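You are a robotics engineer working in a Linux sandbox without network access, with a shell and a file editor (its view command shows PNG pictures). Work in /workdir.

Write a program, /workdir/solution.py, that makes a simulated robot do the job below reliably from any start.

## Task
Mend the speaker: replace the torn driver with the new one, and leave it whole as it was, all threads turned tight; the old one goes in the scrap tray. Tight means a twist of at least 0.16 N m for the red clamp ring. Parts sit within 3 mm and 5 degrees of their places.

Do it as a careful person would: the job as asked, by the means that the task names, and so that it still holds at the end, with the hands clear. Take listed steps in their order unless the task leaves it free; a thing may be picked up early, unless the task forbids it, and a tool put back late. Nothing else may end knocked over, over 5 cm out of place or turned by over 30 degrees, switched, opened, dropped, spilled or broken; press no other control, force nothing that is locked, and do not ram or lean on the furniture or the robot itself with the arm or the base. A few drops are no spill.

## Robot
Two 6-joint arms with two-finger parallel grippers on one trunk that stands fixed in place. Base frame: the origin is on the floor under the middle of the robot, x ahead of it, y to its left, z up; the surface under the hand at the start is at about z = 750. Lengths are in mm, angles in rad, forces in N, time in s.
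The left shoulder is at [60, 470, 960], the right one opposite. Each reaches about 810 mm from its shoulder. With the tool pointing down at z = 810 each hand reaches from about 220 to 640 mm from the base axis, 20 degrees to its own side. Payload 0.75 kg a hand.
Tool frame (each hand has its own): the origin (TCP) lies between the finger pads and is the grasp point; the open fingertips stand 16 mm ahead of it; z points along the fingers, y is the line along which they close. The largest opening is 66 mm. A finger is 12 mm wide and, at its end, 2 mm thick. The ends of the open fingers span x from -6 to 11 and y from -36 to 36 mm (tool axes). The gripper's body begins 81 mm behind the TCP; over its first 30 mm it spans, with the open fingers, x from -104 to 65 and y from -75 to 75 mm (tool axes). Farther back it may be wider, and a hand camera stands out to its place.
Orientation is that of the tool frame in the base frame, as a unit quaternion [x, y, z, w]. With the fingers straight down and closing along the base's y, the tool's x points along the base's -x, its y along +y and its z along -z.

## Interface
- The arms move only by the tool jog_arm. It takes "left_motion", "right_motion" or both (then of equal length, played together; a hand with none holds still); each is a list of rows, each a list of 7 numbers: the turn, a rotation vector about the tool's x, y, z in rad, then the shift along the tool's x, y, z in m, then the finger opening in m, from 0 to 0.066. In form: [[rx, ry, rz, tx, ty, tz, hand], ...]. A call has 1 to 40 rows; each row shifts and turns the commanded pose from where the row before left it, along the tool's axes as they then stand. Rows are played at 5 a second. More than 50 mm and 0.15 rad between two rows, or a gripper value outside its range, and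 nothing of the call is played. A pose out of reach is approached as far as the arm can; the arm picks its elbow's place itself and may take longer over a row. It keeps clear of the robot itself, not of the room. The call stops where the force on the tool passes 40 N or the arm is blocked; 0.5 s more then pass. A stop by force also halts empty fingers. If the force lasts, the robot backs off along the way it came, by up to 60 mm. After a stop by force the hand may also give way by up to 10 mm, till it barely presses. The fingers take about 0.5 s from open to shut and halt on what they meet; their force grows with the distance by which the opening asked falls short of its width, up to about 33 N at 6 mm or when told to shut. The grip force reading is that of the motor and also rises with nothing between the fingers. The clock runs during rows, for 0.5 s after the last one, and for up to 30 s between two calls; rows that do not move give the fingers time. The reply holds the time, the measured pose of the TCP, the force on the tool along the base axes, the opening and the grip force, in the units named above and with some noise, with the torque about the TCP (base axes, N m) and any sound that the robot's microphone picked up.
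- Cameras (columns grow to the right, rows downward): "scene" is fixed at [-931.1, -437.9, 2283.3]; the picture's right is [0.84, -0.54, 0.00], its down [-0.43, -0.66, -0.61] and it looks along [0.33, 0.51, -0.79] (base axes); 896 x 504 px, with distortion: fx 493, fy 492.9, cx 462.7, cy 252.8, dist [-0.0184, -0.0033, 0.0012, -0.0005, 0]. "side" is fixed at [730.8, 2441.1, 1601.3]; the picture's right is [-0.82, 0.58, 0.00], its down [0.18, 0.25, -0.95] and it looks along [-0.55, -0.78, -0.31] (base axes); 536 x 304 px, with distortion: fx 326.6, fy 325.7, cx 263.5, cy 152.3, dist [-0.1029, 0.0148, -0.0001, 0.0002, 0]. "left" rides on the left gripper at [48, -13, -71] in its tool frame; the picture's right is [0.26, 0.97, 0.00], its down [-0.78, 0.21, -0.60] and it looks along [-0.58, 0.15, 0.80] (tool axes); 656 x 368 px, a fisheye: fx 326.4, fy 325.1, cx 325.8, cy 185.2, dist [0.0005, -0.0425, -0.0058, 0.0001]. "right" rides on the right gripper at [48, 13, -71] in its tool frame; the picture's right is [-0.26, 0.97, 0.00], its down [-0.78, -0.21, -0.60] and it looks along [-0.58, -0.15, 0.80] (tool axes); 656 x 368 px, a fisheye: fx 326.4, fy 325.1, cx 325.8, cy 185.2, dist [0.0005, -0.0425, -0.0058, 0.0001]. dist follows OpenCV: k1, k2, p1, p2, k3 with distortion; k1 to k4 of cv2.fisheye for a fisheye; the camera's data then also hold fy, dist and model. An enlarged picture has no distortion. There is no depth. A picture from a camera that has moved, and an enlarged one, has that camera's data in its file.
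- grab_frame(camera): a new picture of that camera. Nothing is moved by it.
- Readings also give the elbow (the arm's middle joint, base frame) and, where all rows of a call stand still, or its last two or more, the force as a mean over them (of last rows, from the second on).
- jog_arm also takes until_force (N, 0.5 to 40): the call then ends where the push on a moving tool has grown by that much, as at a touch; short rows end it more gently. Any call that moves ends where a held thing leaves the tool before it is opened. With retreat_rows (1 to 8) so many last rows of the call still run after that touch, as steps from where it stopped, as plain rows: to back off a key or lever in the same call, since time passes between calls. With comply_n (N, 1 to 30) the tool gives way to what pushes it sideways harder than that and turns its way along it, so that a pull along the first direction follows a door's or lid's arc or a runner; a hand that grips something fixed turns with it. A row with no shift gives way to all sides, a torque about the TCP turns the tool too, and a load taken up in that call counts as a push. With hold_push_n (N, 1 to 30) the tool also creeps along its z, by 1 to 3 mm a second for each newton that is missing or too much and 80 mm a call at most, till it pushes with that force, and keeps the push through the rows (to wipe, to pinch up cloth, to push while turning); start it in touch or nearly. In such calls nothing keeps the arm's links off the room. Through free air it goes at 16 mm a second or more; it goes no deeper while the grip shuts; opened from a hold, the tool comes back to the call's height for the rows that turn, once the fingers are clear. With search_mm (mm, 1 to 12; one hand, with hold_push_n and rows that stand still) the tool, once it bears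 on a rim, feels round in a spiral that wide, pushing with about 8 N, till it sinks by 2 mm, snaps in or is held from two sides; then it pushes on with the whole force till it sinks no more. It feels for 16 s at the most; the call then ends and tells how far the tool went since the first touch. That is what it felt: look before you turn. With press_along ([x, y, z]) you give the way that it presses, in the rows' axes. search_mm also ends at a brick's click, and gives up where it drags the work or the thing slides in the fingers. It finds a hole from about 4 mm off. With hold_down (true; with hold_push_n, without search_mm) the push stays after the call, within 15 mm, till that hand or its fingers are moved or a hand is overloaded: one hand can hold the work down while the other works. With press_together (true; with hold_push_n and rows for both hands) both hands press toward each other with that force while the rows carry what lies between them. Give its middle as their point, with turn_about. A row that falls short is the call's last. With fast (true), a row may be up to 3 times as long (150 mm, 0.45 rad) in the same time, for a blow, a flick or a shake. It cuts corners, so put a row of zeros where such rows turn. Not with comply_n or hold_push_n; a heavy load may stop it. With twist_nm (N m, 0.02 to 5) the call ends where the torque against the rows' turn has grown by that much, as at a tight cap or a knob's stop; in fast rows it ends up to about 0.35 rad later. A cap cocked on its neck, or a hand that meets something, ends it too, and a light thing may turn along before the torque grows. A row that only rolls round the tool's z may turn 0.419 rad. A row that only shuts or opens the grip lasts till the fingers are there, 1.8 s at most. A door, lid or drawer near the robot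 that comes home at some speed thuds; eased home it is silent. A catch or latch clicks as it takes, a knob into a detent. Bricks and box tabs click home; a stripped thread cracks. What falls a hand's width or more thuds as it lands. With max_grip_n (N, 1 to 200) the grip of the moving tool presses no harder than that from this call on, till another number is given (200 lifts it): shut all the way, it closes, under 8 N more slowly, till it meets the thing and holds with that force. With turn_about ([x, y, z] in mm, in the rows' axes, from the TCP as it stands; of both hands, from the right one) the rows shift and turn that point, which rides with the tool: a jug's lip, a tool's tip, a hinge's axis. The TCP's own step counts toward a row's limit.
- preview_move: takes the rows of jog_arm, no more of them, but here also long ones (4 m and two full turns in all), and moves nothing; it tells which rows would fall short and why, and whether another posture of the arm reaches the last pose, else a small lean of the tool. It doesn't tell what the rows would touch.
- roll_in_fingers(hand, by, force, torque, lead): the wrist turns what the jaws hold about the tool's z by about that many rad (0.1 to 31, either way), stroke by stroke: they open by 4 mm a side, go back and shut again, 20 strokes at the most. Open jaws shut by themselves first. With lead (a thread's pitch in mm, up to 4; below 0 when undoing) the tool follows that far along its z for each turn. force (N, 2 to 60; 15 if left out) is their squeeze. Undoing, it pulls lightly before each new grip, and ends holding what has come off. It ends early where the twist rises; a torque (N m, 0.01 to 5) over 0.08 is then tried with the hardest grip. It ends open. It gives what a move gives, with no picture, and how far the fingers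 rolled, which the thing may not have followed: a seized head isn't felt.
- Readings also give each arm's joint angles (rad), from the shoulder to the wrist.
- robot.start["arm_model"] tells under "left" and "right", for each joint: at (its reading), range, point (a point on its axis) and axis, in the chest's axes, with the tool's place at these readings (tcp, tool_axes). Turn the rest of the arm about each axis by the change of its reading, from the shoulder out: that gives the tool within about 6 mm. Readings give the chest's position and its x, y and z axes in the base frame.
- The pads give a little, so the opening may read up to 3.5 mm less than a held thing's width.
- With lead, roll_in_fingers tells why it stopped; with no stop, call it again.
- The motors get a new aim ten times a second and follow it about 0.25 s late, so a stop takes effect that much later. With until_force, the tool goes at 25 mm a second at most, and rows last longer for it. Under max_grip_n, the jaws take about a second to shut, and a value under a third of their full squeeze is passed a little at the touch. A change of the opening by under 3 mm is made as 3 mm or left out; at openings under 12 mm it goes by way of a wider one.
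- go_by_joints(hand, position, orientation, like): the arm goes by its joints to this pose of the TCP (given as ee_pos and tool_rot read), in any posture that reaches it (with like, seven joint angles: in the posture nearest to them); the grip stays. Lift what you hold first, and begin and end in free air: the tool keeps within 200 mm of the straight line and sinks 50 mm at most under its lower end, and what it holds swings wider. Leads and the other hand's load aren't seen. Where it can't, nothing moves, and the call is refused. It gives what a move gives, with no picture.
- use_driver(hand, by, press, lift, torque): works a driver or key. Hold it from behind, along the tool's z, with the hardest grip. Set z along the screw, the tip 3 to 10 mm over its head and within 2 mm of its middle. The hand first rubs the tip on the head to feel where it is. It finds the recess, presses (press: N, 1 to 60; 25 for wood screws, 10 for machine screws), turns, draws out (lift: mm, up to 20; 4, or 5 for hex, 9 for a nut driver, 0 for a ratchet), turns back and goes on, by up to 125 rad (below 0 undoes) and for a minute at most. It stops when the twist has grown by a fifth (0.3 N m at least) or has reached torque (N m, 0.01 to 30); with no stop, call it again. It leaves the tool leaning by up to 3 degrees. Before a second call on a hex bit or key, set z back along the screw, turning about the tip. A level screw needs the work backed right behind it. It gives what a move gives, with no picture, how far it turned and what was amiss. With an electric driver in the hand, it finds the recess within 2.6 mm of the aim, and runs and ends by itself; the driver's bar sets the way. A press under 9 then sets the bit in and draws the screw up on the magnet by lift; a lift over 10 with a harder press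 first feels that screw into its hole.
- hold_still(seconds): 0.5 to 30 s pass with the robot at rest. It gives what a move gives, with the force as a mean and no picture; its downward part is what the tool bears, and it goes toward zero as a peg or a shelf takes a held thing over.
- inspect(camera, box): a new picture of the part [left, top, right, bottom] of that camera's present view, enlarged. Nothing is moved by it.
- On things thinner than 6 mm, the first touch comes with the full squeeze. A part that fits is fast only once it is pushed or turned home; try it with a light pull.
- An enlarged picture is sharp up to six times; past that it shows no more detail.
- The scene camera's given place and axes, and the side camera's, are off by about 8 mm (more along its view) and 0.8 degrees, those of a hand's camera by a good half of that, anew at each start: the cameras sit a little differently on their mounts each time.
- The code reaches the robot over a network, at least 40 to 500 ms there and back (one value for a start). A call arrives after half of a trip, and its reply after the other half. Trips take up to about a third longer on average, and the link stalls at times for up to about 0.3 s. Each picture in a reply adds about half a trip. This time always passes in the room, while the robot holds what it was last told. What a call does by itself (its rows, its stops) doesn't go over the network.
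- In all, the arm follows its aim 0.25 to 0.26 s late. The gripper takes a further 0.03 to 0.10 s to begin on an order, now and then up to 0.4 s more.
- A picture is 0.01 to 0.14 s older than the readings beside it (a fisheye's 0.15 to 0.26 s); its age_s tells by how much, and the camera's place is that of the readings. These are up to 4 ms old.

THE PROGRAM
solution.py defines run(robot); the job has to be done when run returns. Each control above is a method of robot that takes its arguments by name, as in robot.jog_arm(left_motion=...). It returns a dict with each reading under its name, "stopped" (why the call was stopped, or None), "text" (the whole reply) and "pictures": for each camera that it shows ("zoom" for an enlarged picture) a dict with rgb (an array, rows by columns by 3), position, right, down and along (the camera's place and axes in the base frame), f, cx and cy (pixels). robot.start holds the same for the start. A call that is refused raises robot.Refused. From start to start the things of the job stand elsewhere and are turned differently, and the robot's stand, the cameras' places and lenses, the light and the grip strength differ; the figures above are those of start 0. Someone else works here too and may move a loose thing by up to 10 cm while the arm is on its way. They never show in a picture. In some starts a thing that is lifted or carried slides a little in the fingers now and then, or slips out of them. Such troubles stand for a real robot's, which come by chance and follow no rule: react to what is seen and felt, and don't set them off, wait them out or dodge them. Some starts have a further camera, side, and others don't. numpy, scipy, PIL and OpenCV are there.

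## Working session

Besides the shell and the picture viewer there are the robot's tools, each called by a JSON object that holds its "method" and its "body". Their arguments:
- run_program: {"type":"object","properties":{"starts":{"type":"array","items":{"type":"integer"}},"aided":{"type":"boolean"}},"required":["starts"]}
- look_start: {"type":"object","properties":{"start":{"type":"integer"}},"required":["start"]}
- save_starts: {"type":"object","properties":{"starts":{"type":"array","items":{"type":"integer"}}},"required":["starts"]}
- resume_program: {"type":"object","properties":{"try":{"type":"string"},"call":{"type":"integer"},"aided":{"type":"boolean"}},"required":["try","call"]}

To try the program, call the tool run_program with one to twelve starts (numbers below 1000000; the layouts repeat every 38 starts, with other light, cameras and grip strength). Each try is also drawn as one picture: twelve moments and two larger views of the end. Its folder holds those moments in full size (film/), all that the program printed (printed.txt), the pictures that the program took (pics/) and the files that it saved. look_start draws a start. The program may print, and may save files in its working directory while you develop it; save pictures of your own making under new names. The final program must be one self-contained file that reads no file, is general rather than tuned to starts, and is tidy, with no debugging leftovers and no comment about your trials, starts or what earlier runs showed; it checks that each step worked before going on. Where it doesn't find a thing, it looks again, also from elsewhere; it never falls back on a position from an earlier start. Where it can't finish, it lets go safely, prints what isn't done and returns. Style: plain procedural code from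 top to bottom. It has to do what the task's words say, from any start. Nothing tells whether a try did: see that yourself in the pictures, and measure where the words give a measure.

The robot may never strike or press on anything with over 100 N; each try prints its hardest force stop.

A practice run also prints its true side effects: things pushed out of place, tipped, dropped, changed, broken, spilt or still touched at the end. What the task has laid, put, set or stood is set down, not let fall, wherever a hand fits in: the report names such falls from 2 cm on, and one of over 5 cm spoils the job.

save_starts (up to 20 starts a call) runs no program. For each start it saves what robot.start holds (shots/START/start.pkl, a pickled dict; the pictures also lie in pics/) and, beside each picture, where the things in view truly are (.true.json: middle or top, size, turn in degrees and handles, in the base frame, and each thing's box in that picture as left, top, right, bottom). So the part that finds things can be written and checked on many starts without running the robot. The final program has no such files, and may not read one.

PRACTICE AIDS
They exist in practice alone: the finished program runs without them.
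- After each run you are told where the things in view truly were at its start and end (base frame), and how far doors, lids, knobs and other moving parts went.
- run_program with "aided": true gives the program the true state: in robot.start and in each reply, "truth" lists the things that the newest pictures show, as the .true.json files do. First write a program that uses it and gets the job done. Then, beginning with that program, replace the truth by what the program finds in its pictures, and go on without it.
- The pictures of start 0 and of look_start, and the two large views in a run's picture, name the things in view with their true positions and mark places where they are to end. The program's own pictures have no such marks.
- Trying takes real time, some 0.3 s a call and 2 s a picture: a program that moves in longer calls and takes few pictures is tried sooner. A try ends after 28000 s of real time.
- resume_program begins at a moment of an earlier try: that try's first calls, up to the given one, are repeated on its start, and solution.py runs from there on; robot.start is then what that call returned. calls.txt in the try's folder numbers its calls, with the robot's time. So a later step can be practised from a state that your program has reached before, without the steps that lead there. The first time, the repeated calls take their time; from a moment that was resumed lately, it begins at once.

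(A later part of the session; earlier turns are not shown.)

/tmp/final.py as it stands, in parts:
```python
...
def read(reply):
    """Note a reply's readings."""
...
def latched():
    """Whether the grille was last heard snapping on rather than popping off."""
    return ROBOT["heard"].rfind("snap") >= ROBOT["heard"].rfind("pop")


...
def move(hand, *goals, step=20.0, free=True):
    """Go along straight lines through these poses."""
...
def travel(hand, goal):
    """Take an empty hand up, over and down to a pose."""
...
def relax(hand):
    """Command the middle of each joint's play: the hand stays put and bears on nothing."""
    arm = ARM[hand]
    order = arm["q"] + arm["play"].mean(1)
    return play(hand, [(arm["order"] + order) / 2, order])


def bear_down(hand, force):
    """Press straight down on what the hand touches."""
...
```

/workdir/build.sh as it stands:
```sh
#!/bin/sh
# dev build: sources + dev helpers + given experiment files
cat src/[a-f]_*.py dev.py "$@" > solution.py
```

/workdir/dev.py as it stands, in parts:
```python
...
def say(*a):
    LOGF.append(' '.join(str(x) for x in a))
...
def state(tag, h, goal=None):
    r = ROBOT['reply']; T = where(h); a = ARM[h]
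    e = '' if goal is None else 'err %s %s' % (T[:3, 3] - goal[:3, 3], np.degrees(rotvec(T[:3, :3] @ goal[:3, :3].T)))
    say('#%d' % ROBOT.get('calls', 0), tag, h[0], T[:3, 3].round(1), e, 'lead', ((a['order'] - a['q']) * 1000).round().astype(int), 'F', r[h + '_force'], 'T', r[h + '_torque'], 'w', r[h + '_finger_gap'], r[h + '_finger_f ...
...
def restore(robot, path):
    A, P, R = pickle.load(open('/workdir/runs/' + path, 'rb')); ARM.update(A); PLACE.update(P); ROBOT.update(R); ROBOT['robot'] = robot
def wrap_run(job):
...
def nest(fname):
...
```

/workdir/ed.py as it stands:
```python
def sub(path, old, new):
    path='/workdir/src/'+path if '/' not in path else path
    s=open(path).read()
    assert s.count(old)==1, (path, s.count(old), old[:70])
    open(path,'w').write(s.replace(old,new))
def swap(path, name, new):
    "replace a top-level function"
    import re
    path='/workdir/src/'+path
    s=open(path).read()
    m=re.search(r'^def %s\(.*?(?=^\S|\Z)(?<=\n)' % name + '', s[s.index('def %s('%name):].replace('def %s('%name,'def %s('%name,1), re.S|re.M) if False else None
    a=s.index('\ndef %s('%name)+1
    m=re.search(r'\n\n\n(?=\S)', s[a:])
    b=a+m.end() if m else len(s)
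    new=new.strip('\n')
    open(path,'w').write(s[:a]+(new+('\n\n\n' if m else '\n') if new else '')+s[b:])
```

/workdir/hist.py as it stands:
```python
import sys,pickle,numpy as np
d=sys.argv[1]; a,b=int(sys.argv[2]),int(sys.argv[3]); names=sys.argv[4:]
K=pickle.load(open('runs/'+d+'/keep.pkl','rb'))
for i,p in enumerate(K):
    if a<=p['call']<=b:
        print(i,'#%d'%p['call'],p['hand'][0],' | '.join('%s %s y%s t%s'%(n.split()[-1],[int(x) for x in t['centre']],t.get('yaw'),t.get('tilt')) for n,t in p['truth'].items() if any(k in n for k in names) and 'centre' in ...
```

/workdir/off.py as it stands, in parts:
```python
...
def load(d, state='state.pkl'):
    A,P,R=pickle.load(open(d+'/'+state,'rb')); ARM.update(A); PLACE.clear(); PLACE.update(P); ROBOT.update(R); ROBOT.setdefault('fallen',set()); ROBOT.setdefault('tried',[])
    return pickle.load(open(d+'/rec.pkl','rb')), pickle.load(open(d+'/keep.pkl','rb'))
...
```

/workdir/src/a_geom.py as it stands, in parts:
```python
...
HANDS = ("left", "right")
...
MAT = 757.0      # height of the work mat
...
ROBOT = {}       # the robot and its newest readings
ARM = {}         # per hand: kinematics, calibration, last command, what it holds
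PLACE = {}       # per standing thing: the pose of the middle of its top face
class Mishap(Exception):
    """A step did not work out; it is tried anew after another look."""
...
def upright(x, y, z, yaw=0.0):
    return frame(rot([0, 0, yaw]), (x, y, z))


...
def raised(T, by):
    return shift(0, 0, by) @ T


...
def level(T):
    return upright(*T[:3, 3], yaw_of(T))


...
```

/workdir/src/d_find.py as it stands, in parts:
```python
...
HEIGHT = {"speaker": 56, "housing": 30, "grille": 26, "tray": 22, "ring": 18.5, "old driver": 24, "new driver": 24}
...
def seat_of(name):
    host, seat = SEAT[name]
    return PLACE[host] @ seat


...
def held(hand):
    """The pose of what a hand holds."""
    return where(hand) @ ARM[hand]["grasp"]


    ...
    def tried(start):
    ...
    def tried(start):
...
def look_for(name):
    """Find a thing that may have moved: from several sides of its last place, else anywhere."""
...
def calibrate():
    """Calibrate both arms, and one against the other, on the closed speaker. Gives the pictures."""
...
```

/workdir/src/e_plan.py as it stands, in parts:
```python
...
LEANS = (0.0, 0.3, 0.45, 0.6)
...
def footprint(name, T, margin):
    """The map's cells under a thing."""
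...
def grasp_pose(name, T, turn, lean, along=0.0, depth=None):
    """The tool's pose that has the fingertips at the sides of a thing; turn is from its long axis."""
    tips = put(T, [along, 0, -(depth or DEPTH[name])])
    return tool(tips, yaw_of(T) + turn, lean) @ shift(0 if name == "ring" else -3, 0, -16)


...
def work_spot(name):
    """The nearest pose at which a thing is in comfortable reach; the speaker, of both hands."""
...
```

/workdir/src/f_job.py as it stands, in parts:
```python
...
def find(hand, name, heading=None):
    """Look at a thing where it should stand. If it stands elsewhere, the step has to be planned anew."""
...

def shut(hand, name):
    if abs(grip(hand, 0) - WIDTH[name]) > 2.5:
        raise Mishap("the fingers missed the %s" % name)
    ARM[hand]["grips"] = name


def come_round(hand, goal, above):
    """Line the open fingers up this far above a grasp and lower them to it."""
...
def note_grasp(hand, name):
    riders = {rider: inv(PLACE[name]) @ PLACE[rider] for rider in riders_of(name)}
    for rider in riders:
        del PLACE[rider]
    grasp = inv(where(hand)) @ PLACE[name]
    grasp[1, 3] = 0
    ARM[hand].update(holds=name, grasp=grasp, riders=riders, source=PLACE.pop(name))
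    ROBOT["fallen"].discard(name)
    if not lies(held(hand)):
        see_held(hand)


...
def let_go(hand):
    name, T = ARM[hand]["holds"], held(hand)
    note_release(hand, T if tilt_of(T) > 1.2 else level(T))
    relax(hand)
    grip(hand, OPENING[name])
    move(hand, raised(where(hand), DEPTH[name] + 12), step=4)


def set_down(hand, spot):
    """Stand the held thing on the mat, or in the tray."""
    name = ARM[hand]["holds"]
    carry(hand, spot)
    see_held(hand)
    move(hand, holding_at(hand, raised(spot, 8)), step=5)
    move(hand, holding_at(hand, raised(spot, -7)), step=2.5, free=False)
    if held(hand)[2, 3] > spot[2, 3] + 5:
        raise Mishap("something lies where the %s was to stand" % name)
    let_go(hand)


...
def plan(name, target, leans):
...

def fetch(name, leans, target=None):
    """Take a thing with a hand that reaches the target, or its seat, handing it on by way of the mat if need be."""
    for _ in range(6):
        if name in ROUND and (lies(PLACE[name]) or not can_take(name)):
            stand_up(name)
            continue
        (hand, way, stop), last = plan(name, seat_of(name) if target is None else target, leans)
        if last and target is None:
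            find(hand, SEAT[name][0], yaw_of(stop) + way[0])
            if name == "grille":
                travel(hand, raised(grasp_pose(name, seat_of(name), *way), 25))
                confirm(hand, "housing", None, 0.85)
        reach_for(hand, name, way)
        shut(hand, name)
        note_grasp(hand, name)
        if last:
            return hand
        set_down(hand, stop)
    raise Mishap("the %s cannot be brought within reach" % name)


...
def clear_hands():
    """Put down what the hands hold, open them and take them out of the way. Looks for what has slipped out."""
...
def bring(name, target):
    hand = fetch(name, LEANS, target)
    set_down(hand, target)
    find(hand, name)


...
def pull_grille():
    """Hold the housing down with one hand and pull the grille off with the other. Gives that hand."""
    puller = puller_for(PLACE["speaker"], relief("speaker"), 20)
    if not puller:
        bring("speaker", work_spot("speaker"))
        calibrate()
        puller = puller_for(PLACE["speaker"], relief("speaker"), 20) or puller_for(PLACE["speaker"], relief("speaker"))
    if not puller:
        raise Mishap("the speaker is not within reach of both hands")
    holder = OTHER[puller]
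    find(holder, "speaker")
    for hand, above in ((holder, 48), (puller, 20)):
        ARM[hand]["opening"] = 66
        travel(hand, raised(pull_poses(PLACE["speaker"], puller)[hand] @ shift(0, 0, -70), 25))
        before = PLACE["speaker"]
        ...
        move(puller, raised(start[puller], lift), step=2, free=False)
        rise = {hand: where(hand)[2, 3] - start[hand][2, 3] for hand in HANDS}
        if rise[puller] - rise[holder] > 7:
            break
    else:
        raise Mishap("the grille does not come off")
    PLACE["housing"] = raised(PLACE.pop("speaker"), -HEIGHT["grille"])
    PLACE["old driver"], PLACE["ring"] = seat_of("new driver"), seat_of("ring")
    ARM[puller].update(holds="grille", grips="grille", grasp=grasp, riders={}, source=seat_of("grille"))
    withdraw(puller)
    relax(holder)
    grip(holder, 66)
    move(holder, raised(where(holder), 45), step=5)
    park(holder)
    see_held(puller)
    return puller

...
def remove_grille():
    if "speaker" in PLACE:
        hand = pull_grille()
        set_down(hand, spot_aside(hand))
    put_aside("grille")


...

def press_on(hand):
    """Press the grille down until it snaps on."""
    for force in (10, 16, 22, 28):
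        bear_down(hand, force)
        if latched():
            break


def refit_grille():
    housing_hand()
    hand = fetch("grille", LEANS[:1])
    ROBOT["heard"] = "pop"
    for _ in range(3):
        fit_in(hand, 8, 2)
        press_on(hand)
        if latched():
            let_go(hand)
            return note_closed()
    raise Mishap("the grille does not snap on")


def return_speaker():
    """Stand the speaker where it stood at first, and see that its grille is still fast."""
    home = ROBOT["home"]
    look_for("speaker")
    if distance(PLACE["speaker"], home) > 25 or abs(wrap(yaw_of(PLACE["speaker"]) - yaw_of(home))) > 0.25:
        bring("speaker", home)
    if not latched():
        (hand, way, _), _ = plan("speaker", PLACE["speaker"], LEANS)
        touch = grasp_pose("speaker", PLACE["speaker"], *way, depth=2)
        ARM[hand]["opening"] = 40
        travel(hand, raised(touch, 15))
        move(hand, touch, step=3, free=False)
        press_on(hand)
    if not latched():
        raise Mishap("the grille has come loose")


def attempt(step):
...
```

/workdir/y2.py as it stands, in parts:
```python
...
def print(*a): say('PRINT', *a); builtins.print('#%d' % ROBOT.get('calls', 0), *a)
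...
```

```bash
cd /workdir; cat lg.sh; W=230 ./lg.sh 039_start50 38 70 | head -90
```

```text
#!/bin/sh
# lg.sh RUN_start FROM TO [filter-out]: log between two call numbers
awk -v a=$2 -v b=$3 '{ if (match($0,/^ *#[0-9]+/)) { s=substr($0,RSTART,RLENGTH); gsub(/[ #]/,"",s); c=s+0 } if (c>=a && c<=b) print }' runs/$1/log.txt | grep -vE "${4:-^$}" | sed -E "s/ lead \[/ L[/; s/\{'name': '[a-z ]*', //; s/'size': [^]]*\], //; s/  +/ /g; s/([0-9]\.[0-9]{2})[0-9]+/\1/g" | cut -c1-${W:-170}
#41 << calibrate = ({},{},{},{})
#41 t98 >> locate new driver ({},{},{},{})
 detect new driver pic 16 0.97 1.00 [330.7 103.8 773.8 y0] 
 detect new driver pic 16 None 
 detect new driver pic 16 None 
 detect new driver pic 16 0.89 1.00 [329.0 108.7 780.1 y0] 
 detect new driver pic 16 0.92 1.00 [328.2 108.8 779.6 y0] 
 detect new driver pic 16 None 
#41 t98 >> locate tray ({},{},{},{})
 detect tray pic 16 None 
 detect tray pic 16 1.00 1.00 [412.0 -207.6 788.4 y-90] 
 detect tray pic 16 None 
 detect tray pic 16 1.00 1.00 [412.3 -215.9 783.5 y-90] 
 detect tray pic 16 0.98 1.00 [413.1 -216.0 782.1 y-90] 
 detect tray pic 16 None 
CHECKPOINT 41
#41 t98 > remove_grille
#41 t98 >> pull_grille
#41 t98 >>> work_spot speaker
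#41 <<< work_spot = [358.0 -76.0 813.0 y-87]
#41 t98 >>> bring speaker [358.0 -76.0 813.0 y-87]
#41 t98 >>>> next_leg speaker [358.0 -76.0 813.0 y-87] (0.00,0.30,0.45,0.60)
#41 <<<< next_leg = ((right,(3.14,0.60,0),[358.0 -76.0 813.0 y-87]),True)
#41 t98 >>>> reach_for right speaker (3.14,0.60,0)
#41 t98 >>>>> find right speaker 0.57
 detect speaker pic 17 0.93 1.00 [496.0 63.5 812.9 y-148] moved [-1.05 -0.14 -0.07]
 see speaker 0.92 true [493.0, 68.0, 800.0] top [787.0, 813.0] yaw -147.0 tilt 0 | err [ 3. -4.49] -0.5
#46 moved r [488.8 58.1 848.8] err [-1.62 -1.86 -4.05] [-0.47 0.58 -0.09] L[ 3 -2 -8 -10 -5 2] F [0.8, 2.2, 3.1] T [-0.18, 0.19, -0.08] w 66.0 0.0
 detect speaker pic 18 0.80 0.74 [494.7 62.7 812.9 y-148] moved [ 1.54 -0.03 -0.01]
 see speaker 0.79 true [493.0, 68.0, 800.0] top [787.0, 813.0] yaw -147.0 tilt 0 | err [ 1.69 -5.29] -0.5
#48 moved r [490. 57.8 834.3] err [-0.46 -2.21 -2.48] [-0.63 -0.07 0.01] L[ -1 0 -14 1 -4 -1] F [-0.2, 0.8, 4.3] T [-0.21, 0.18, -0.09] w 66.0 0.2
#49 settled r [491.5 60.2 834.9] err [ 1.01 0.17 -1.97] [ 0.27 -0.52 -0.18] L[ 0 -1 -16 5 1 -5] F [-0.7, -3.2, 3.1] T [-0.18, 0.2, -0.09] w 66.0 0.1
#50 moved r [490.2 59.1 792.1] err [-0.24 -0.84 -0.78] [-0.32 0.01 0.21] L[ -2 0 -25 -3 -3 3] F [-10.3, -14.7, 4.0] T [-0.25, 0.1, -0.1] w 66.0 0.0
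#50 settled r [490.2 59.1 792.1] err [-0.24 -0.84 -0.78] [-0.32 0.01 0.21] L[ -2 0 -25 -3 -3 3] F [-10.3, -14.7, 4.0] T [-0.25, 0.1, -0.1] w 66.0 0.0
 #51 jog_arm None ['heard: pop']
#51 grip 0 r [490.5 59.7 792.1] L[ -2 -2 -23 -6 -1 7] F [-4.0, -3.3, 3.2] T [-0.56, 0.28, -0.2] w 59.6 28.0
 see_held True [-20.17 -0.35 -12.73] tilt 0.2 [498.7 64.6 814.0 y-148] 'centre': [494.0, 68.0, 800.0], 'yaw': -147.0, 'tilt': 0, 'foot_top_z': [787.0, 814.0]}
#52 t132 >>>> set_down right [358.0 -76.0 813.0 y-87]
#52 t132 >>>>> carry right [358.0 -76.0 813.0 y-87]
#53 moved r [489.2 57.4 795.2] err [ -1.36 -2.28 -13.89] [-0.8 0.5 0.09] L[ 0 -55 -25 4 11 -8] F [10.8, 16.2, -9.1] T [0.24, -0.04, 0.04] w 59.6 28.0
#54 moved r [357.5 -85.8 805.7] err [-0.77 -0.38 -3.4 ] [-0.22 0.26 0.52] L[ -1 -44 -5 4 -1 -1] F [6.9, 6.9, -9.7] T [-0.09, -0.25, -0.08] w 59.6 28.1
 see_held True [-20.38 -0.47 -12.71] tilt 0.1 [357.4 -76.1 827.7 y-87] 'centre': [357.0, -78.0, 813.0], 'yaw': -86.0, 'tilt': 0, 'foot_top_z': [800.0, 826.0]}
#56 moved r [357.7 -86.7 797.9] err [-0.43 -0.88 -1.13] [-0.2 -0. 0.33] L[ 3 -2 -15 8 -6 -2] F [-3.5, -5.0, 3.3] T [-0.02, 0.16, 0.16] w 59.6 28.0
#57 moved r [360.2 -82.8 798. ] err [ 2.04 2.99 13.94] [ 1.33 -0.21 0.23] L[ 7 24 -20 3 -25 -4] F [-13.7, -20.4, 24.5] T [-0.39, 0.76, 0.52] w 59.6 28.1
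PRINT Once more: something lies where the speaker was to stand
#57 t145 > clear_hands
 see_held False [-20.38 -0.47 -12.71] tilt 1.4 [359.9 -73.5 820.2 y-87] 'centre': [359.0, -76.0, 804.0], 'yaw': -86.0, 'tilt': 4, 'foot_top_z': [787.0, 821.0]}
#58 t145 >> spot_aside right
#58 << spot_aside = [370.0 -52.0 813.0 y-87]
#58 t145 >> set_down right [370.0 -52.0 813.0 y-87]
#58 t145 >>> carry right [370.0 -52.0 813.0 y-87]
#59 moved r [361.4 -81.8 807.6] err [ 1.25 0.99 -1.19] [-0.35 0. 0.4 ] L[ 0 -47 -10 15 -4 -12] F [-0.3, 0.3, -8.1] T [-0.02, -0.22, -0.2] w 59.6 27.4
#60 moved r [370.7 -61.7 808.5] err [ 0.6 0.08 -0.55] [ 0.08 -0.22 0.43] L[ 4 -4 -21 -6 1 13] F [-7.7, -7.2, 0.5] T [0.05, -0.19, -0.15] w 59.6 28.3
 see_held False [-20.38 -0.47 -12.71] tilt 0.2 [370.4 -52.0 830.5 y-87] 'centre': [369.0, -54.0, 814.0], 'yaw': -85.0, 'tilt': 4, 'foot_top_z': [796.0, 832.0]}
#62 moved r [369.9 -61.1 799.3] err [-0.2 0.72 0.23] [ 0.06 -0.12 0.25] L[ 3 -4 -6 5 -6 0] F [0.5, -0.7, 3.7] T [-0.05, 0.16, 0.18] w 59.6 28.3
#63 moved r [371.1 -60.5 797.8] err [ 0.9 1.29 13.72] [ 0.96 -0.31 0.59] L[ 3 25 -8 9 -26 -1] F [-7.1, -12.1, 21.8] T [-0.41, 0.6, 0.48] w 59.6 27.9
PRINT Once more: something lies where the speaker was to stand
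#63 t154 > clear_hands
 see_held False [-20.38 -0.47 -12.71] tilt 1.0 [370.7 -51.1 819.9 y-86] 'centre': [369.0, -53.0, 804.0], 'yaw': -85.0, 'tilt': 4, 'foot_top_z': [787.0, 821.0]}
#64 t154 >> spot_aside right
#64 << spot_aside = [370.0 -52.0 813.0 y-86]
#64 t154 >> set_down right [370.0 -52.0 813.0 y-86]
#64 t154 >>> carry right [370.0 -52.0 813.0 y-86]
#65 moved r [371.5 -61.6 805.7] err [ 0.47 -1.12 -3.19] [-0.58 0.05 -0.1 ] L[ 0 -46 -19 10 3 -6] F [-1.7, -0.8, -9.8] T [0.05, -0.18, -0.21] w 59.6 27.7
#66 moved r [370. -62.2 806.2] err [-0.24 -0.46 -2.88] [-0.36 -0.2 0.26] L[ 2 -45 -21 2 5 7] F [0.6, -0.2, -10.5] T [0.08, -0.22, -0.19] w 59.6 28.2
 see_held False [-20.38 -0.47 -12.71] tilt 0.4 [369.6 -52.3 828.1 y-86] 'centre': [369.0, -54.0, 812.0], 'yaw': -84.0, 'tilt': 4, 'foot_top_z': [794.0, 830.0]}
#68 moved r [369.9 -62.7 799.3] err [-0.36 -0.89 0.28] [-0.15 -0.2 0.24] L[ -2 0 -10 10 -5 0] F [1.4, 1.8, 2.4] T [-0.1, 0.14, 0.25] w 59.6 28.1
#69 moved r [372.7 -59.7 797.6] err [ 2.45 2.03 13.57] [ 0.98 -0.33 -0.08] L[ 4 24 -20 11 -18 -10] F [-14.4, -19.8, 23.2] T [-0.44, 0.44, 0.3] w 59.6 27.9
PRINT Once more: something lies where the speaker was to stand
#69 t164 > clear_hands
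 see_held False [-20.38 -0.47 -12.71] tilt 1.0 [372.3 -50.3 819.7 y-87] 'centre': [371.0, -52.0, 804.0], 'yaw': -85.0, 'tilt': 4, 'foot_top_z': [787.0, 821.0]}
#70 t164 >> spot_aside right
#70 << spot_aside = [370.0 -52.0 813.0 y-87]
#70 t164 >> set_down right [370.0 -52.0 813.0 y-87]
#70 t164 >>> carry right [370.0 -52.0 813.0 y-87]
```

```bash
cd /workdir && cat view.py; python view.py runs/039_start50 3 0.8 17-22; python hist.py 039_start50 48 60 "black speaker housing" "grey speaker grille" | cut -c1-250; grep -l "pop" runs/03[4689]_start*/log.txt | while read f; do echo -n "$f: "; grep -o "#[0-9]* jog_arm.*heard: [a-z, ]*" $f | sed -E "s/ jog_arm.*heard://" | tr '\n' ' '; echo; done | sed 's/runs.//; s/.log.txt//' | cut -c1-150
```

```text
import sys,pickle,cv2,numpy as np
exec(open('/workdir/src/a_geom.py').read()); exec(open('/workdir/src/c_vis.py').read())
d=sys.argv[1]; K=pickle.load(open(d+'/keep.pkl','rb')); cols=int(sys.argv[2]); sc=float(sys.argv[3]); tags=[]
for t in sys.argv[4:]:
    tags+= [str(i) for i in range(int(t.split('-')[0]),int(t.split('-')[1])+1)] if '-' in t else [t]
ims=[]
for i,p in enumerate(K):
    if not tags or p['tag'] in tags or str(i) in tags:
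        im=cv2.resize(p['rgb'][:,:,::-1].copy(),None,fx=sc,fy=sc,interpolation=cv2.INTER_CUBIC); cv2.putText(im,'%d %s #%s %s'%(i,p['hand'],p['call'],[(n,r is not None) for n,r in p.get('dets',[])]),(3,14),0,0.45,(0,255,255),1)
        for n,r in p.get('dets',[]):
            if r is not None:
                for u in (pixels(p,put(r[0],r[1][::2,:3]))+0.5)*sc-0.5:
                    if abs(u).max()<5000: cv2.circle(im,(int(u[0]*16),int(u[1]*16)),8,(0,255,0),-1,cv2.LINE_AA,4)
        ims.append(im)
H=max(i.shape[0] for i in ims); W=max(i.shape[1] for i in ims)
rows=[]
for r in range(0,len(ims),cols):
    h=max(i.shape[0] for i in ims[r:r+cols]); row=np.zeros((h,W*cols,3),np.uint8)
    for k,i in enumerate(ims[r:r+cols]): row[:i.shape[0],k*W:k*W+i.shape[1]]=i
    rows.append(row)
cv2.imwrite('/tmp/m.png',np.vstack(rows))
19 #52 r housing [494, 68, 777] y-147.0 t0 | grille [494, 68, 800] y-147.0 t0
20 #55 r housing [357, -78, 790] y-86.0 t1 | grille [357, -78, 813] y-86.0 t0
21 #58 r housing [359, -76, 777] y-86.0 t0 | grille [359, -76, 804] y-86.0 t4
034_start14: #102 pop #361 snap 
034_start15: #105 pop #389 snap 
034_start16: #98 pop 
034_start17: #97 pop #350 snap 
034_start18: #101 pop #414 snap 
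034_start19: #105 pop #392 snap 
034_start20: #107 pop #384 snap 
034_start21: #99 pop 
034_start22: #100 pop #368 snap 
034_start23: #98 pop #361 snap 
034_start24: #61 pop #351 snap 
034_start9: #50 pop #338 snap 
036_start16: #149 pop #403 snap 
036_start25: #101 pop #410 snap 
036_start26: #101 pop #392 snap 
036_start27: #56 pop #64 snap #114 pop #404 snap 
036_start29: #109 pop #371 snap 
036_start30: #102 pop 
036_start31: #108 pop 
036_start32: #96 pop #386 snap 
036_start33: #104 pop #345 snap 
036_start34: #103 pop 
036_start35: #99 pop #351 snap 
038_start0: #83 pop #435 snap 
038_start2: #128 pop #528 snap 
038_start3: #103 pop 
038_start36: #115 pop 
038_start37: #105 pop #546 snap 
038_start4: #104 pop #422 snap 
038_start6: #103 pop #684 snap 
038_start7: #106 pop 
038_start8: #110 pop 
038_start9: #101 pop 
039_start38: #56 pop #336 snap 
039_start39: #103 pop #369 snap 
039_start40: #109 pop #372 snap 
039_start41: #102 pop #409 snap 
039_start42: #100 pop #520 snap 
039_start43: #99 pop #461 snap 
039_start44: #48 pop #56 snap #114 pop #453 snap 
039_start45: #103 pop #405 snap 
039_start46: #99 pop #354 snap 
039_start48: #103 pop #388 snap 
039_start49: #101 pop #366 snap 
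039_start50: #51 pop 
```

View /tmp/m.png

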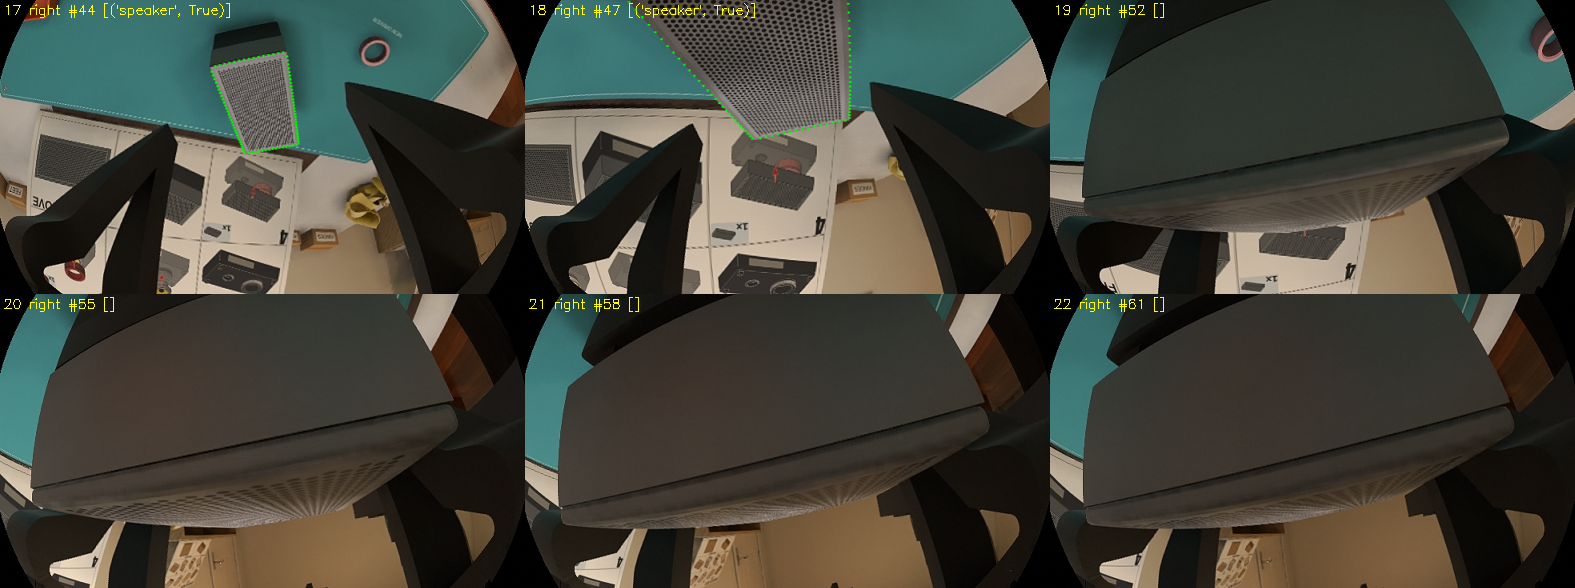

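```bash
cd /workdir && cat > t2.py <<'EOF'
import glob,re
for f in sorted(glob.glob('runs/03[4689]_start*/log.txt')):
    L=open(f).read().split('\n'); 
    for i,l in enumerate(L):
        m=re.search(r'reach_for (\w+) speaker \((.*)\)',l)
        if m:
            j=next((k for k in range(i,min(i+60,len(L))) if 'grip 0' in L[k]),None)
            if j is None: continue
            pop='POP' if 'pop' in L[j-1] else '   '
            s=next(k for k in range(j,i,-1) if 'settled' in L[k])
            e=re.search(r'err (\[.*?\]) (\[.*?\])',L[s]); sh=next((L[k] for k in range(j,j+4) if 'see_held' in L[k]),'')
            g=re.search(r'(True|False) (\[.*?\])',sh)
            print(f[5:-8].replace('start',''),pop,m.group(1)[0],m.group(2),re.sub(' +',' ',e.group(1)),re.search(r'F \[.*?\]',L[s]).group(0),re.search(r'w .*',L[j]).group(0), re.sub(' +',' ',g.group(2)) if g else '')
EOF
python t2.py | awk '{print}' | sort -k3,4 | cut -c1-130 | grep -E "POP|0\.60|0\.45"; python t2.py | grep -oE ",0\.[0-9]+," | sort | uniq -c
```

```text
036_25     l 0,0.60,0 [ 0.72 0.52 -0.63] F [0.4, -0.4, 4.9] w 59.7 33.5 [-12.58 -0.7 -18.53]
036_25     l 0,0.60,0 [-0.23 0.19 0.82] F [-4.6, 10.6, 4.4] w 59.7 32.6 [-16.05 0. -12.37]
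036_33     r 3.14,0.00,0 [-0.65 -0.61 -0.45] F [2.0, 2.4, 1.8] w 59.7 32.7 [ 2.38 0.68 -20.02]
036_27 POP l 0,0.30,0 [ 0.24 -0.6 0.21] F [6.9, -3.6, 0.1] w 59.7 33.1 [ -6.58 0.49 -19.58]
039_44 POP r 3.14,0.00,0 [ 0.19 -0.16 1.97] F [-3.7, -4.7, -0.2] w 59.7 27.5 [ 2.57 0.17 -17.93]
039_50 POP r 3.14,0.60,0 [-0.24 -0.84 -0.78] F [-10.3, -14.7, 4.0] w 59.6 28.0 [-20.17 -0.35 -12.73]
     44 ,0.00,
     28 ,0.30,
      3 ,0.60,
```

```bash
cd /workdir && python - <<'EOF'
from ed import *
A,B,C,D,E,F='a_geom.py','b_move.py','c_vis.py','d_find.py','e_plan.py','f_job.py'
s=open('src/'+F).read()
a=s.index('def press_on('); b=s.index('def refit_grille(')
s=s[:a]+s[b:]
open('src/'+F,'w').write(s)
sub(F,'''def fetch(name, leans, target=None):''','''def press_on(hand):
    """Press the grille down until it snaps on. Tells whether it did."""
    for force in (10, 16, 22, 28):
        bear_down(hand, force)
        if latched():
            return True
    return False


def close_grille():
    """Press the grille back on with the fingertips if it has been heard coming loose."""
    if not latched():
        (hand, way, _), _ = plan("speaker", PLACE["speaker"], LEANS)
        ARM[hand]["opening"] = 40
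        find(hand, "speaker")
        touch = grasp_pose("speaker", level(PLACE["speaker"]), *way, depth=2)
        travel(hand, raised(touch, 15))
        move(hand, touch, step=3, free=False)
        if not press_on(hand):
            raise Mishap("the grille stays loose")
        PLACE["speaker"][2, 3] = MAT + HEIGHT["speaker"]
        relax(hand)


def fetch(name, leans, target=None):''')
sub(F,'''        (hand, way, stop), last = plan(name, seat_of(name) if target is None else target, leans)
''','''        if name == "speaker":
            close_grille()
        (hand, way, stop), last = plan(name, seat_of(name) if target is None else target, leans)
''')
sub(F,'''        shut(hand, name)
        note_grasp(hand, name)
        if last:''','''        shut(hand, name)
        if name == "speaker" and not latched():
            if not press_on(hand):
                raise Mishap("the grip has loosened the grille")
            relax(hand)
        note_grasp(hand, name)
        if last:''')
sub(F,'''        press_on(hand)
        if latched():
            let_go(hand)''','''        if press_on(hand):
            let_go(hand)''')
sub(F,'''    if not latched():
        (hand, way, _), _ = plan("speaker", PLACE["speaker"], LEANS)
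        touch = grasp_pose("speaker", PLACE["speaker"], *way, depth=2)
        ARM[hand]["opening"] = 40
        travel(hand, raised(touch, 15))
        move(hand, touch, step=3, free=False)
        press_on(hand)
    if not latched():
        raise Mishap("the grille has come loose")
''','''    close_grille()
''')
sub(F,'''        bring("speaker", work_spot("speaker"))
        calibrate()''','''        bring("speaker", work_spot("speaker"))
        close_grille()
        calibrate()''')
sub(F,'''    if held(hand)[2, 3] > spot[2, 3] + 5:
        raise Mishap("something lies where the %s was to stand" % name)
''','''    if held(hand)[2, 3] > spot[2, 3] + 5 and ARM[hand]["patience"]:
        ARM[hand]["patience"] -= 1
        ROBOT["bare"] &= ~footprint(name, spot, -8)
        raise Mishap("something lies where the %s was to stand" % name)
''')
sub(F,'''    """Stand the held thing on the mat, or in the tray."""''','''    """Stand the held thing on the mat or in the tray. Where it does not come down, two more spots are tried."""''')
sub(F,'''riders=riders, source=PLACE.pop(name))''','''riders=riders, source=PLACE.pop(name), patience=2)''')
sub(F,'''riders={}, source=seat_of("grille"))''','''riders={}, source=seat_of("grille"), patience=2)''')
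sub(F,'~footprint(name, spot, -8)','~footprint(name, spot, 1)')
EOF
cat src/[a-f]_*.py > /tmp/final.py; python lint.py 120
cat > y11.py <<'EOF'
_press_on = press_on
SKIP = [0]
def press_on(hand):
    if ARM[hand]['grips'] == 'speaker' and not SKIP[0] and ROBOT['home'][0, 3] < 450:
        SKIP[0] = 1; say('SKIPPED press'); return False
    return _press_on(hand)
nest('close_grille')
def remove_ring():
    raise RuntimeError('enough')
EOF
./build.sh y2.py y11.py
```

```text
unused ['run'] dups set()
2167 lines; >120: 0 >130: 0 max 120
```

{"method": "run_program", "body": {"starts": [50,44], "aided": true}}

```text
start 50: the program ran to its end; ended at 294 s after 125 calls; force stops 0; side effects: none; picture: runs/040_start50/film.png
truly, at the start (base frame, mm): black speaker housing middle [493.0, 68.0, 777.0], turned -147.0 degrees; new driver middle [327.0, 108.0, 769.0], turned 83.0 degrees; grey speaker grille middle [493.0, 68.0, 800.0], turned -147.0 degrees; scrap top [417.0, -212.0, 761.0], turned -89.0 degrees; scrap tray middle [417.0, -212.0, 768.0], turned -89.0 degrees; teal kit board middle [445.0, -2.0, 758.0], turned -89.0 degrees
truly, at the end (base frame, mm): black speaker housing middle [359.0, -77.0, 777.0], turned -86.0 degrees; new driver middle [327.0, 108.0, 769.0], turned 83.0 degrees; red clamp ring middle [357.0, -55.0, 800.0], turned -86.0 degrees; grey speaker grille middle [527.0, -139.0, 770.0], turned -84.0 degrees; torn driver middle [357.0, -55.0, 794.0], turned -86.0 degrees; scrap top [417.0, -212.0, 761.0], turned -89.0 degrees; scrap tray middle [417.0, -212.0, 768.0], turned -89.0 degrees; teal kit board middle [445.0, -2.0, 758.0], turned -89.0 degrees; yellow cloth middle [704.0, 422.0, 772.0],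 its own corners [[594.0, 391.0, 751.0], [718.0, 385.0, 751.0], [748.0, 502.0, 751.0], [675.0, 368.0, 772.0]], 18% lying open
#120 Stopped: enough. Not done: take the clamp ring off, put the torn driver in the scrap tray, put the new driver in, screw the clamp ring tight, press the grille on, put the speaker back, clear the hands.

start 44: the program ran to its end; ended at 310 s after 126 calls; force stops 0; side effects: none; picture: runs/040_start44/film.png
truly, at the start (base frame, mm): black speaker housing middle [407.0, -76.0, 777.0], turned -43.0 degrees; new driver middle [361.0, 41.0, 769.0], turned 99.0 degrees; grey speaker grille middle [407.0, -76.0, 800.0], turned -43.0 degrees; scrap top [418.0, -315.0, 761.0], turned -90.0 degrees; scrap tray middle [418.0, -315.0, 768.0], turned -90.0 degrees; teal kit board middle [448.0, -105.0, 758.0], turned -90.0 degrees
truly, at the end (base frame, mm): black speaker housing middle [409.0, -114.0, 777.0], turned -43.0 degrees; new driver middle [361.0, 41.0, 769.0], turned 99.0 degrees; red clamp ring middle [393.0, -99.0, 800.0], turned -43.0 degrees; grey speaker grille middle [336.0, -211.0, 770.0], turned -86.0 degrees; torn driver middle [394.0, -98.0, 794.0], turned -43.0 degrees; scrap top [418.0, -315.0, 761.0], turned -90.0 degrees; scrap tray middle [418.0, -315.0, 768.0], turned -90.0 degrees; teal kit board middle [448.0, -105.0, 758.0], turned -90.0 degrees; yellow cloth middle [704.0, 322.0, 772.0], its own corners [[594.0, 291.0, 751.0], [718.0, 285.0, 751.0], [748.0, 402.0, 751.0], [675.0, 268.0, 772.0]], 18% lying open
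#120 Stopped: enough. Not done: take the clamp ring off, put the torn driver in the scrap tray, put the new driver in, screw the clamp ring tight, press the grille on, put the speaker back, clear the hands.
```

```bash
cd /workdir; for s in 50 44; do grep -E "heard|SKIP|PRINT|press_on|close_grille|bear" runs/040_start$s/log.txt | sed -E 's/lead \[[^]]*\]//' | cut -c1-130; echo; done
```

```text
#41 t97 >>>> close_grille
#62 t152 >>> close_grille
   #103 jog_arm None ['heard: pop']
PRINT Stopped: enough. Not done: take the clamp ring off, put the torn driver in the scrap tray, put the new driver in, screw the 

#37 t85 >>>> close_grille
#58 t140 >>> close_grille
   #101 jog_arm None ['heard: pop']
PRINT Stopped: enough. Not done: take the clamp ring off, put the torn driver in the scrap tray, put the new driver in, screw the 
```

```bash
cd /workdir && cat y9.py; cat > y11.py <<'EOF'
nest('close_grille')
MODE = 'a'
def job(robot):
    call = 57 if MODE == 'c' else 51
    restore(robot, '039_start50/cp41.pkl')
    R = pickle.load(open('/workdir/runs/039_start50/rec.pkl', 'rb'))
    nxt = [r for r in R if r['call'] > call][0]
    for h in HANDS: ARM[h]['order'] = nxt['order'][h].copy()
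    ROBOT['heard'] = 'pop'; ROBOT['calls'] = call; read(robot.start)
    ARM['left']['parked'] = True
    ARM['right'].update(opening=0.0, grips='speaker', parked=False)
    PLACE['speaker'] = upright(494.7, 62.7, 813, np.radians(-148))
    hand, target = 'right', upright(358, -76, 813, np.radians(-87))
    if MODE == 'a':
        say('pressed', press_on(hand)); relax(hand); note_grasp(hand, 'speaker'); set_down(hand, target); find(hand, 'speaker'); close_grille()
    elif MODE == 'b':
        clear_hands(); close_grille(); look_for('speaker')
    else:
        S = pickle.load(open('/workdir/runs/039_start50/state.pkl', 'rb'))
        ARM['right'].update(holds='speaker', grasp=S[0]['right']['grasp'], riders={}, source=PLACE.pop('speaker'), patience=1)
        try: clear_hands()
        except Mishap as m: print(m); clear_hands()
        attempt(lambda: (close_grille(), look_for('speaker')))
    clear_hands(); print('latched', latched())
run = wrap_run(job)
EOF
./build.sh y2.py y11.py
```

```text
def _job(robot):
    restore(robot, '034_start21/state.pkl'); read(robot.start)
    for arm in ARM.values(): arm['anchored'] = False
    for step in (insert_new_driver, refit_ring, refit_grille, return_speaker, clear_hands): attempt(step)
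    print('done')
run = wrap_run(_job)
```

{"method": "resume_program", "body": {"try": "039_start50", "call": 51, "aided": true}}

```text
start 50: the program ran to its end; ended at 170 s after 20 calls; force stops 0; side effects: none; picture: runs/041_start50/film.png
truly, at the start (base frame, mm): black speaker housing middle [493.0, 68.0, 777.0], turned -147.0 degrees; new driver middle [327.0, 108.0, 769.0], turned 83.0 degrees; grey speaker grille middle [493.0, 68.0, 800.0], turned -147.0 degrees; scrap top [417.0, -212.0, 761.0], turned -89.0 degrees; scrap tray middle [417.0, -212.0, 768.0], turned -89.0 degrees; teal kit board middle [445.0, -2.0, 758.0], turned -89.0 degrees
truly, at the end (base frame, mm): black speaker housing middle [360.0, -73.0, 777.0], turned -86.0 degrees; new driver middle [327.0, 108.0, 769.0], turned 83.0 degrees; grey speaker grille middle [360.0, -73.0, 800.0], turned -86.0 degrees; scrap top [417.0, -212.0, 761.0], turned -89.0 degrees; scrap tray middle [417.0, -212.0, 768.0], turned -89.0 degrees; teal kit board middle [444.0, -2.0, 758.0], turned -89.0 degrees; yellow cloth middle [704.0, 422.0, 772.0], its own corners [[594.0, 391.0, 751.0], [718.0, 385.0, 751.0], [748.0, 502.0, 751.0], [675.0, 368.0, 772.0]], 18% lying open
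#71 latched True
```

```bash
cd /workdir && grep -E "heard|SKIP|PRINT|press|close_grille|bear" runs/041_start50/log.txt | sed -E 's/lead \[[^]]*\]//' | cut -c1-130; sed -i "s/^MODE = 'a'/MODE = 'b'/" y11.py; ./build.sh y2.py y11.py
```

```text
#51 t132 > press_on right
#52       bear 10 r [490.2  59.9 791.7]   F [8.9, 12.0, 15.5] T [-0.2, -0.5, 0.01] w 59.6 28.4
   #53 jog_arm None ['heard: snap']
#53       bear 16 r [489.2  59.4 791.2]   F [19.3, 25.7, 21.2] T [-0.47, -0.34, 0.03] w 59.6 28.1
#53 < press_on = True
pressed True
#66 t161 > close_grille
PRINT latched True
```

{"method": "resume_program", "body": {"try": "039_start50", "call": 51, "aided": true}}

```text
start 50: the program ran to its end; ended at 161 s after 12 calls; force stops 0; side effects: none; picture: runs/042_start50/film.png
truly, at the start (base frame, mm): black speaker housing middle [493.0, 68.0, 777.0], turned -147.0 degrees; new driver middle [327.0, 108.0, 769.0], turned 83.0 degrees; grey speaker grille middle [493.0, 68.0, 800.0], turned -147.0 degrees; scrap top [417.0, -212.0, 761.0], turned -89.0 degrees; scrap tray middle [417.0, -212.0, 768.0], turned -89.0 degrees; teal kit board middle [445.0, -2.0, 758.0], turned -89.0 degrees
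truly, at the end (base frame, mm): black speaker housing middle [494.0, 68.0, 777.0], turned -147.0 degrees; new driver middle [327.0, 108.0, 769.0], turned 83.0 degrees; grey speaker grille middle [494.0, 68.0, 801.0], turned -147.0 degrees; scrap top [417.0, -212.0, 761.0], turned -89.0 degrees; scrap tray middle [417.0, -212.0, 768.0], turned -89.0 degrees; teal kit board middle [445.0, -2.0, 758.0], turned -89.0 degrees; yellow cloth middle [704.0, 422.0, 772.0], its own corners [[594.0, 391.0, 751.0], [718.0, 385.0, 751.0], [748.0, 502.0, 751.0], [675.0, 368.0, 772.0]], 18% lying open
#63 latched True
```

```bash
cd /workdir && grep -E "heard|SKIP|PRINT|press|close_grille|bear|see speaker" runs/042_start50/log.txt | sed -E 's/lead \[[^]]*\]//' | cut -c1-130; sed -i "s/^MODE = 'b'/MODE = 'c'/" y11.py; ./build.sh y2.py y11.py
```

```text
   #53 jog_arm None ['heard: snap']
#56 t146 > close_grille
      see speaker 0.994413407821229 true [494.0, 68.0, 801.0] top [788.0, 814.0] yaw -147.0 tilt 0 | err [ 1.87 -5.54] -0.2
PRINT latched True
```

{"method": "resume_program", "body": {"try": "039_start50", "call": 57, "aided": true}}

```text
start 50: the program ran to its end; ended at 182 s after 18 calls; force stops 0; side effects: none; picture: runs/043_start50/film.png
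truly, at the start (base frame, mm): black speaker housing middle [493.0, 68.0, 777.0], turned -147.0 degrees; new driver middle [327.0, 108.0, 769.0], turned 83.0 degrees; grey speaker grille middle [493.0, 68.0, 800.0], turned -147.0 degrees; scrap top [417.0, -212.0, 761.0], turned -89.0 degrees; scrap tray middle [417.0, -212.0, 768.0], turned -89.0 degrees; teal kit board middle [445.0, -2.0, 758.0], turned -89.0 degrees
truly, at the end (base frame, mm): black speaker housing middle [371.0, -46.0, 777.0], turned -86.0 degrees; new driver middle [327.0, 108.0, 769.0], turned 83.0 degrees; grey speaker grille middle [372.0, -46.0, 800.0], turned -86.0 degrees; scrap top [417.0, -212.0, 761.0], turned -89.0 degrees; scrap tray middle [417.0, -212.0, 768.0], turned -89.0 degrees; teal kit board middle [445.0, -2.0, 758.0], turned -89.0 degrees; yellow cloth middle [704.0, 422.0, 772.0], its own corners [[594.0, 391.0, 751.0], [718.0, 385.0, 751.0], [748.0, 502.0, 751.0], [675.0, 368.0, 772.0]], 18% lying open
#75 latched True
```

```bash
cd /workdir && grep -E "heard|SKIP|PRINT|press|close_grille|bear|see speaker" runs/043_start50/log.txt | sed -E 's/lead \[[^]]*\]//' | cut -c1-130
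```

```text
   #65 jog_arm None ['heard: snap']
#68 t168 > close_grille
      see speaker 1.0 true [372.0, -46.0, 800.0] top [787.0, 813.0] yaw -86.0 tilt 0 | err [ 0.75 -3.38] -0.2
PRINT latched True
```

```bash
cd /workdir && python - <<'EOF'
from ed import *
F='f_job.py'
sub(F,'''        if not press_on(hand):
            raise Mishap("the grille stays loose")
        PLACE["speaker"][2, 3] = MAT + HEIGHT["speaker"]
        relax(hand)
''','''        snapped = press_on(hand)
        relax(hand)
        find(hand, "speaker")
        if not snapped and PLACE["speaker"][2, 3] > MAT + HEIGHT["speaker"] + 1.5:
            raise Mishap("the grille stays loose")
        ROBOT["heard"] = ""
''')
sub('./y11.py',"clear_hands(); close_grille(); look_for('speaker')","clear_hands(); ROBOT['heard'] = 'pop'; close_grille(); remove_grille()")
EOF
sed -i "s/^MODE = 'c'/MODE = 'b'/" y11.py; ./build.sh y2.py y11.py
```

```text
(no output)
```

{"method": "resume_program", "body": {"try": "039_start50", "call": 51, "aided": true}}

```text
start 50: the program ran to its end; ended at 195 s after 26 calls; force stops 2, the hardest at 47 N; side effects: none; picture: runs/044_start50/film.png
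truly, at the start (base frame, mm): black speaker housing middle [493.0, 68.0, 777.0], turned -147.0 degrees; new driver middle [327.0, 108.0, 769.0], turned 83.0 degrees; grey speaker grille middle [493.0, 68.0, 800.0], turned -147.0 degrees; scrap top [417.0, -212.0, 761.0], turned -89.0 degrees; scrap tray middle [417.0, -212.0, 768.0], turned -89.0 degrees; teal kit board middle [445.0, -2.0, 758.0], turned -89.0 degrees
truly, at the end (base frame, mm): black speaker housing middle [493.0, 68.0, 777.0], turned -146.0 degrees; new driver middle [327.0, 108.0, 769.0], turned 83.0 degrees; grey speaker grille middle [493.0, 67.0, 801.0], turned -146.0 degrees; scrap top [417.0, -212.0, 761.0], turned -89.0 degrees; teal kit board middle [444.0, -2.0, 758.0], turned -89.0 degrees; leaflet middle [720.0, -11.0, 883.0], turned -90.0 degrees; scrap tray middle [417.0, -212.0, 768.0], turned -89.0 degrees; yellow cloth middle [704.0, 422.0, 772.0], its own corners [[594.0, 391.0, 751.0], [718.0, 385.0, 751.0], [748.0, 502.0, 751.0], [675.0, 368.0, 772.0]], 18% lying open
", line 1587, in reach_for
    confirm(hand, name, None, 0.7 if name in ROUND else 0.85)
    ~~~~~~~^^^^^^^^^^^^^^^^^^^^^^^^^^^^^^^^^^^^^^^^^^^^^^^^^^
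  File "solution.py", line 1558, in confirm
    raise Mishap("the %s is not where it was" % name)
<run_path>.Mishap: the speaker is not where it was
```

```bash
cd /workdir; grep -E "heard|SKIP|PRINT|press|close_grille|bear|see speaker" runs/044_start50/log.txt | sed -E 's/lead \[[^]]*\]//' | cut -c1-150 | head -24
```

```text
   #53 jog_arm None ['heard: snap']
#56 t146 > close_grille
      see speaker 0.9924242424242424 true [494.0, 68.0, 801.0] top [788.0, 814.0] yaw -147.0 tilt 0 | err [ 1.99 -5.41] -0.2
#61 t161 >> press_on left
#62       bear 10 l [492.7  60.7 833.1]   F [9.2, -4.8, 20.0] T [0.46, 0.0, -0.09] w 40.0 0.0
#63       bear 16 l [493.   61.3 833.1]   F [12.6, -5.5, 28.6] T [0.7, 0.13, -0.18] w 40.0 0.0
#64       bear 22 l [493.7  62.  834.4]   F [-11.2, 12.9, -0.4] T [-0.32, -0.11, -0.1] w 40.0 0.0
#65       bear 28 l [494.4  63.5 833.2]   F [-7.2, 6.9, 0.7] T [-0.29, -0.08, -0.09] w 40.0 0.0
#65 << press_on = False
      see speaker 1.0 true [493.0, 67.0, 801.0] top [788.0, 814.0] yaw -146.0 tilt 0 | err [ 2.24 -4.63] -0.7
#70 t176 >>>> close_grille
      see speaker 0.9444444444444444 true [493.0, 67.0, 801.0] top [788.0, 814.0] yaw -146.0 tilt 0 | err [ 2.86 -4.35] -0.9
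      see speaker 0.7635135135135135 true [493.0, 67.0, 801.0] top [788.0, 814.0] yaw -146.0 tilt 0 | err [19.2   8.83] -0.9
    clear_hands(); ROBOT['heard'] = 'pop'; close_grille(); remove_grille()
```

```bash
cd /workdir && W=200 ./lg.sh 044_start50 66 80 | head -20; python view.py runs/044_start50 3 0.8 2-4
```

```text
 #66 jog_arm None ['stops so far: 2, the hardest at 47 N']
#66 t168 >> find left speaker
 #67 jog_arm None ['stops so far: 2, the hardest at 47 N']
#67 moved l [493.8 65.4 856.5] err [-0.67 1.99 -8.49] [0.9 0.37 0.31] L[ -1 -55 -12 10 0 -7] F [1.8, -0.4, -5.9] T [-0.19, -0.28, -0.08] w 40.0 0.1
#67 t170 >>> anchor left
 #68 go_by_joints None ['stops so far: 2, the hardest at 47 N']
 #69 jog_arm None ['stops so far: 2, the hardest at 47 N']
 detect speaker pic 1 1.00 0.73 [495.2 62.4 813.0 y-147] moved [ 0.75 -0.22 -0.22]
 see speaker 1.0 true [493.0, 67.0, 801.0] top [788.0, 814.0] yaw -146.0 tilt 0 | err [ 2.24 -4.63] -0.7
#70 t176 > remove_grille
#70 t176 >> pull_grille
#70 t176 >>> work_spot speaker
#70 <<< work_spot = [358.0 -76.0 813.0 y-87]
#70 t176 >>> bring speaker [358.0 -76.0 813.0 y-87]
#70 t176 >>>> close_grille
#70 t176 >>>> next_leg speaker [358.0 -76.0 813.0 y-87] (0.00,0.30,0.45,0.60)
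#70 <<<< next_leg = ((right,(3.14,0.60,0),[358.0 -76.0 813.0 y-87]),True)
#70 t176 >>>> reach_for right speaker (3.14,0.60,0)
#70 t176 >>>>> find right speaker 0.58
 #71 jog_arm None ['stops so far: 2, the hardest at 47 N']
```

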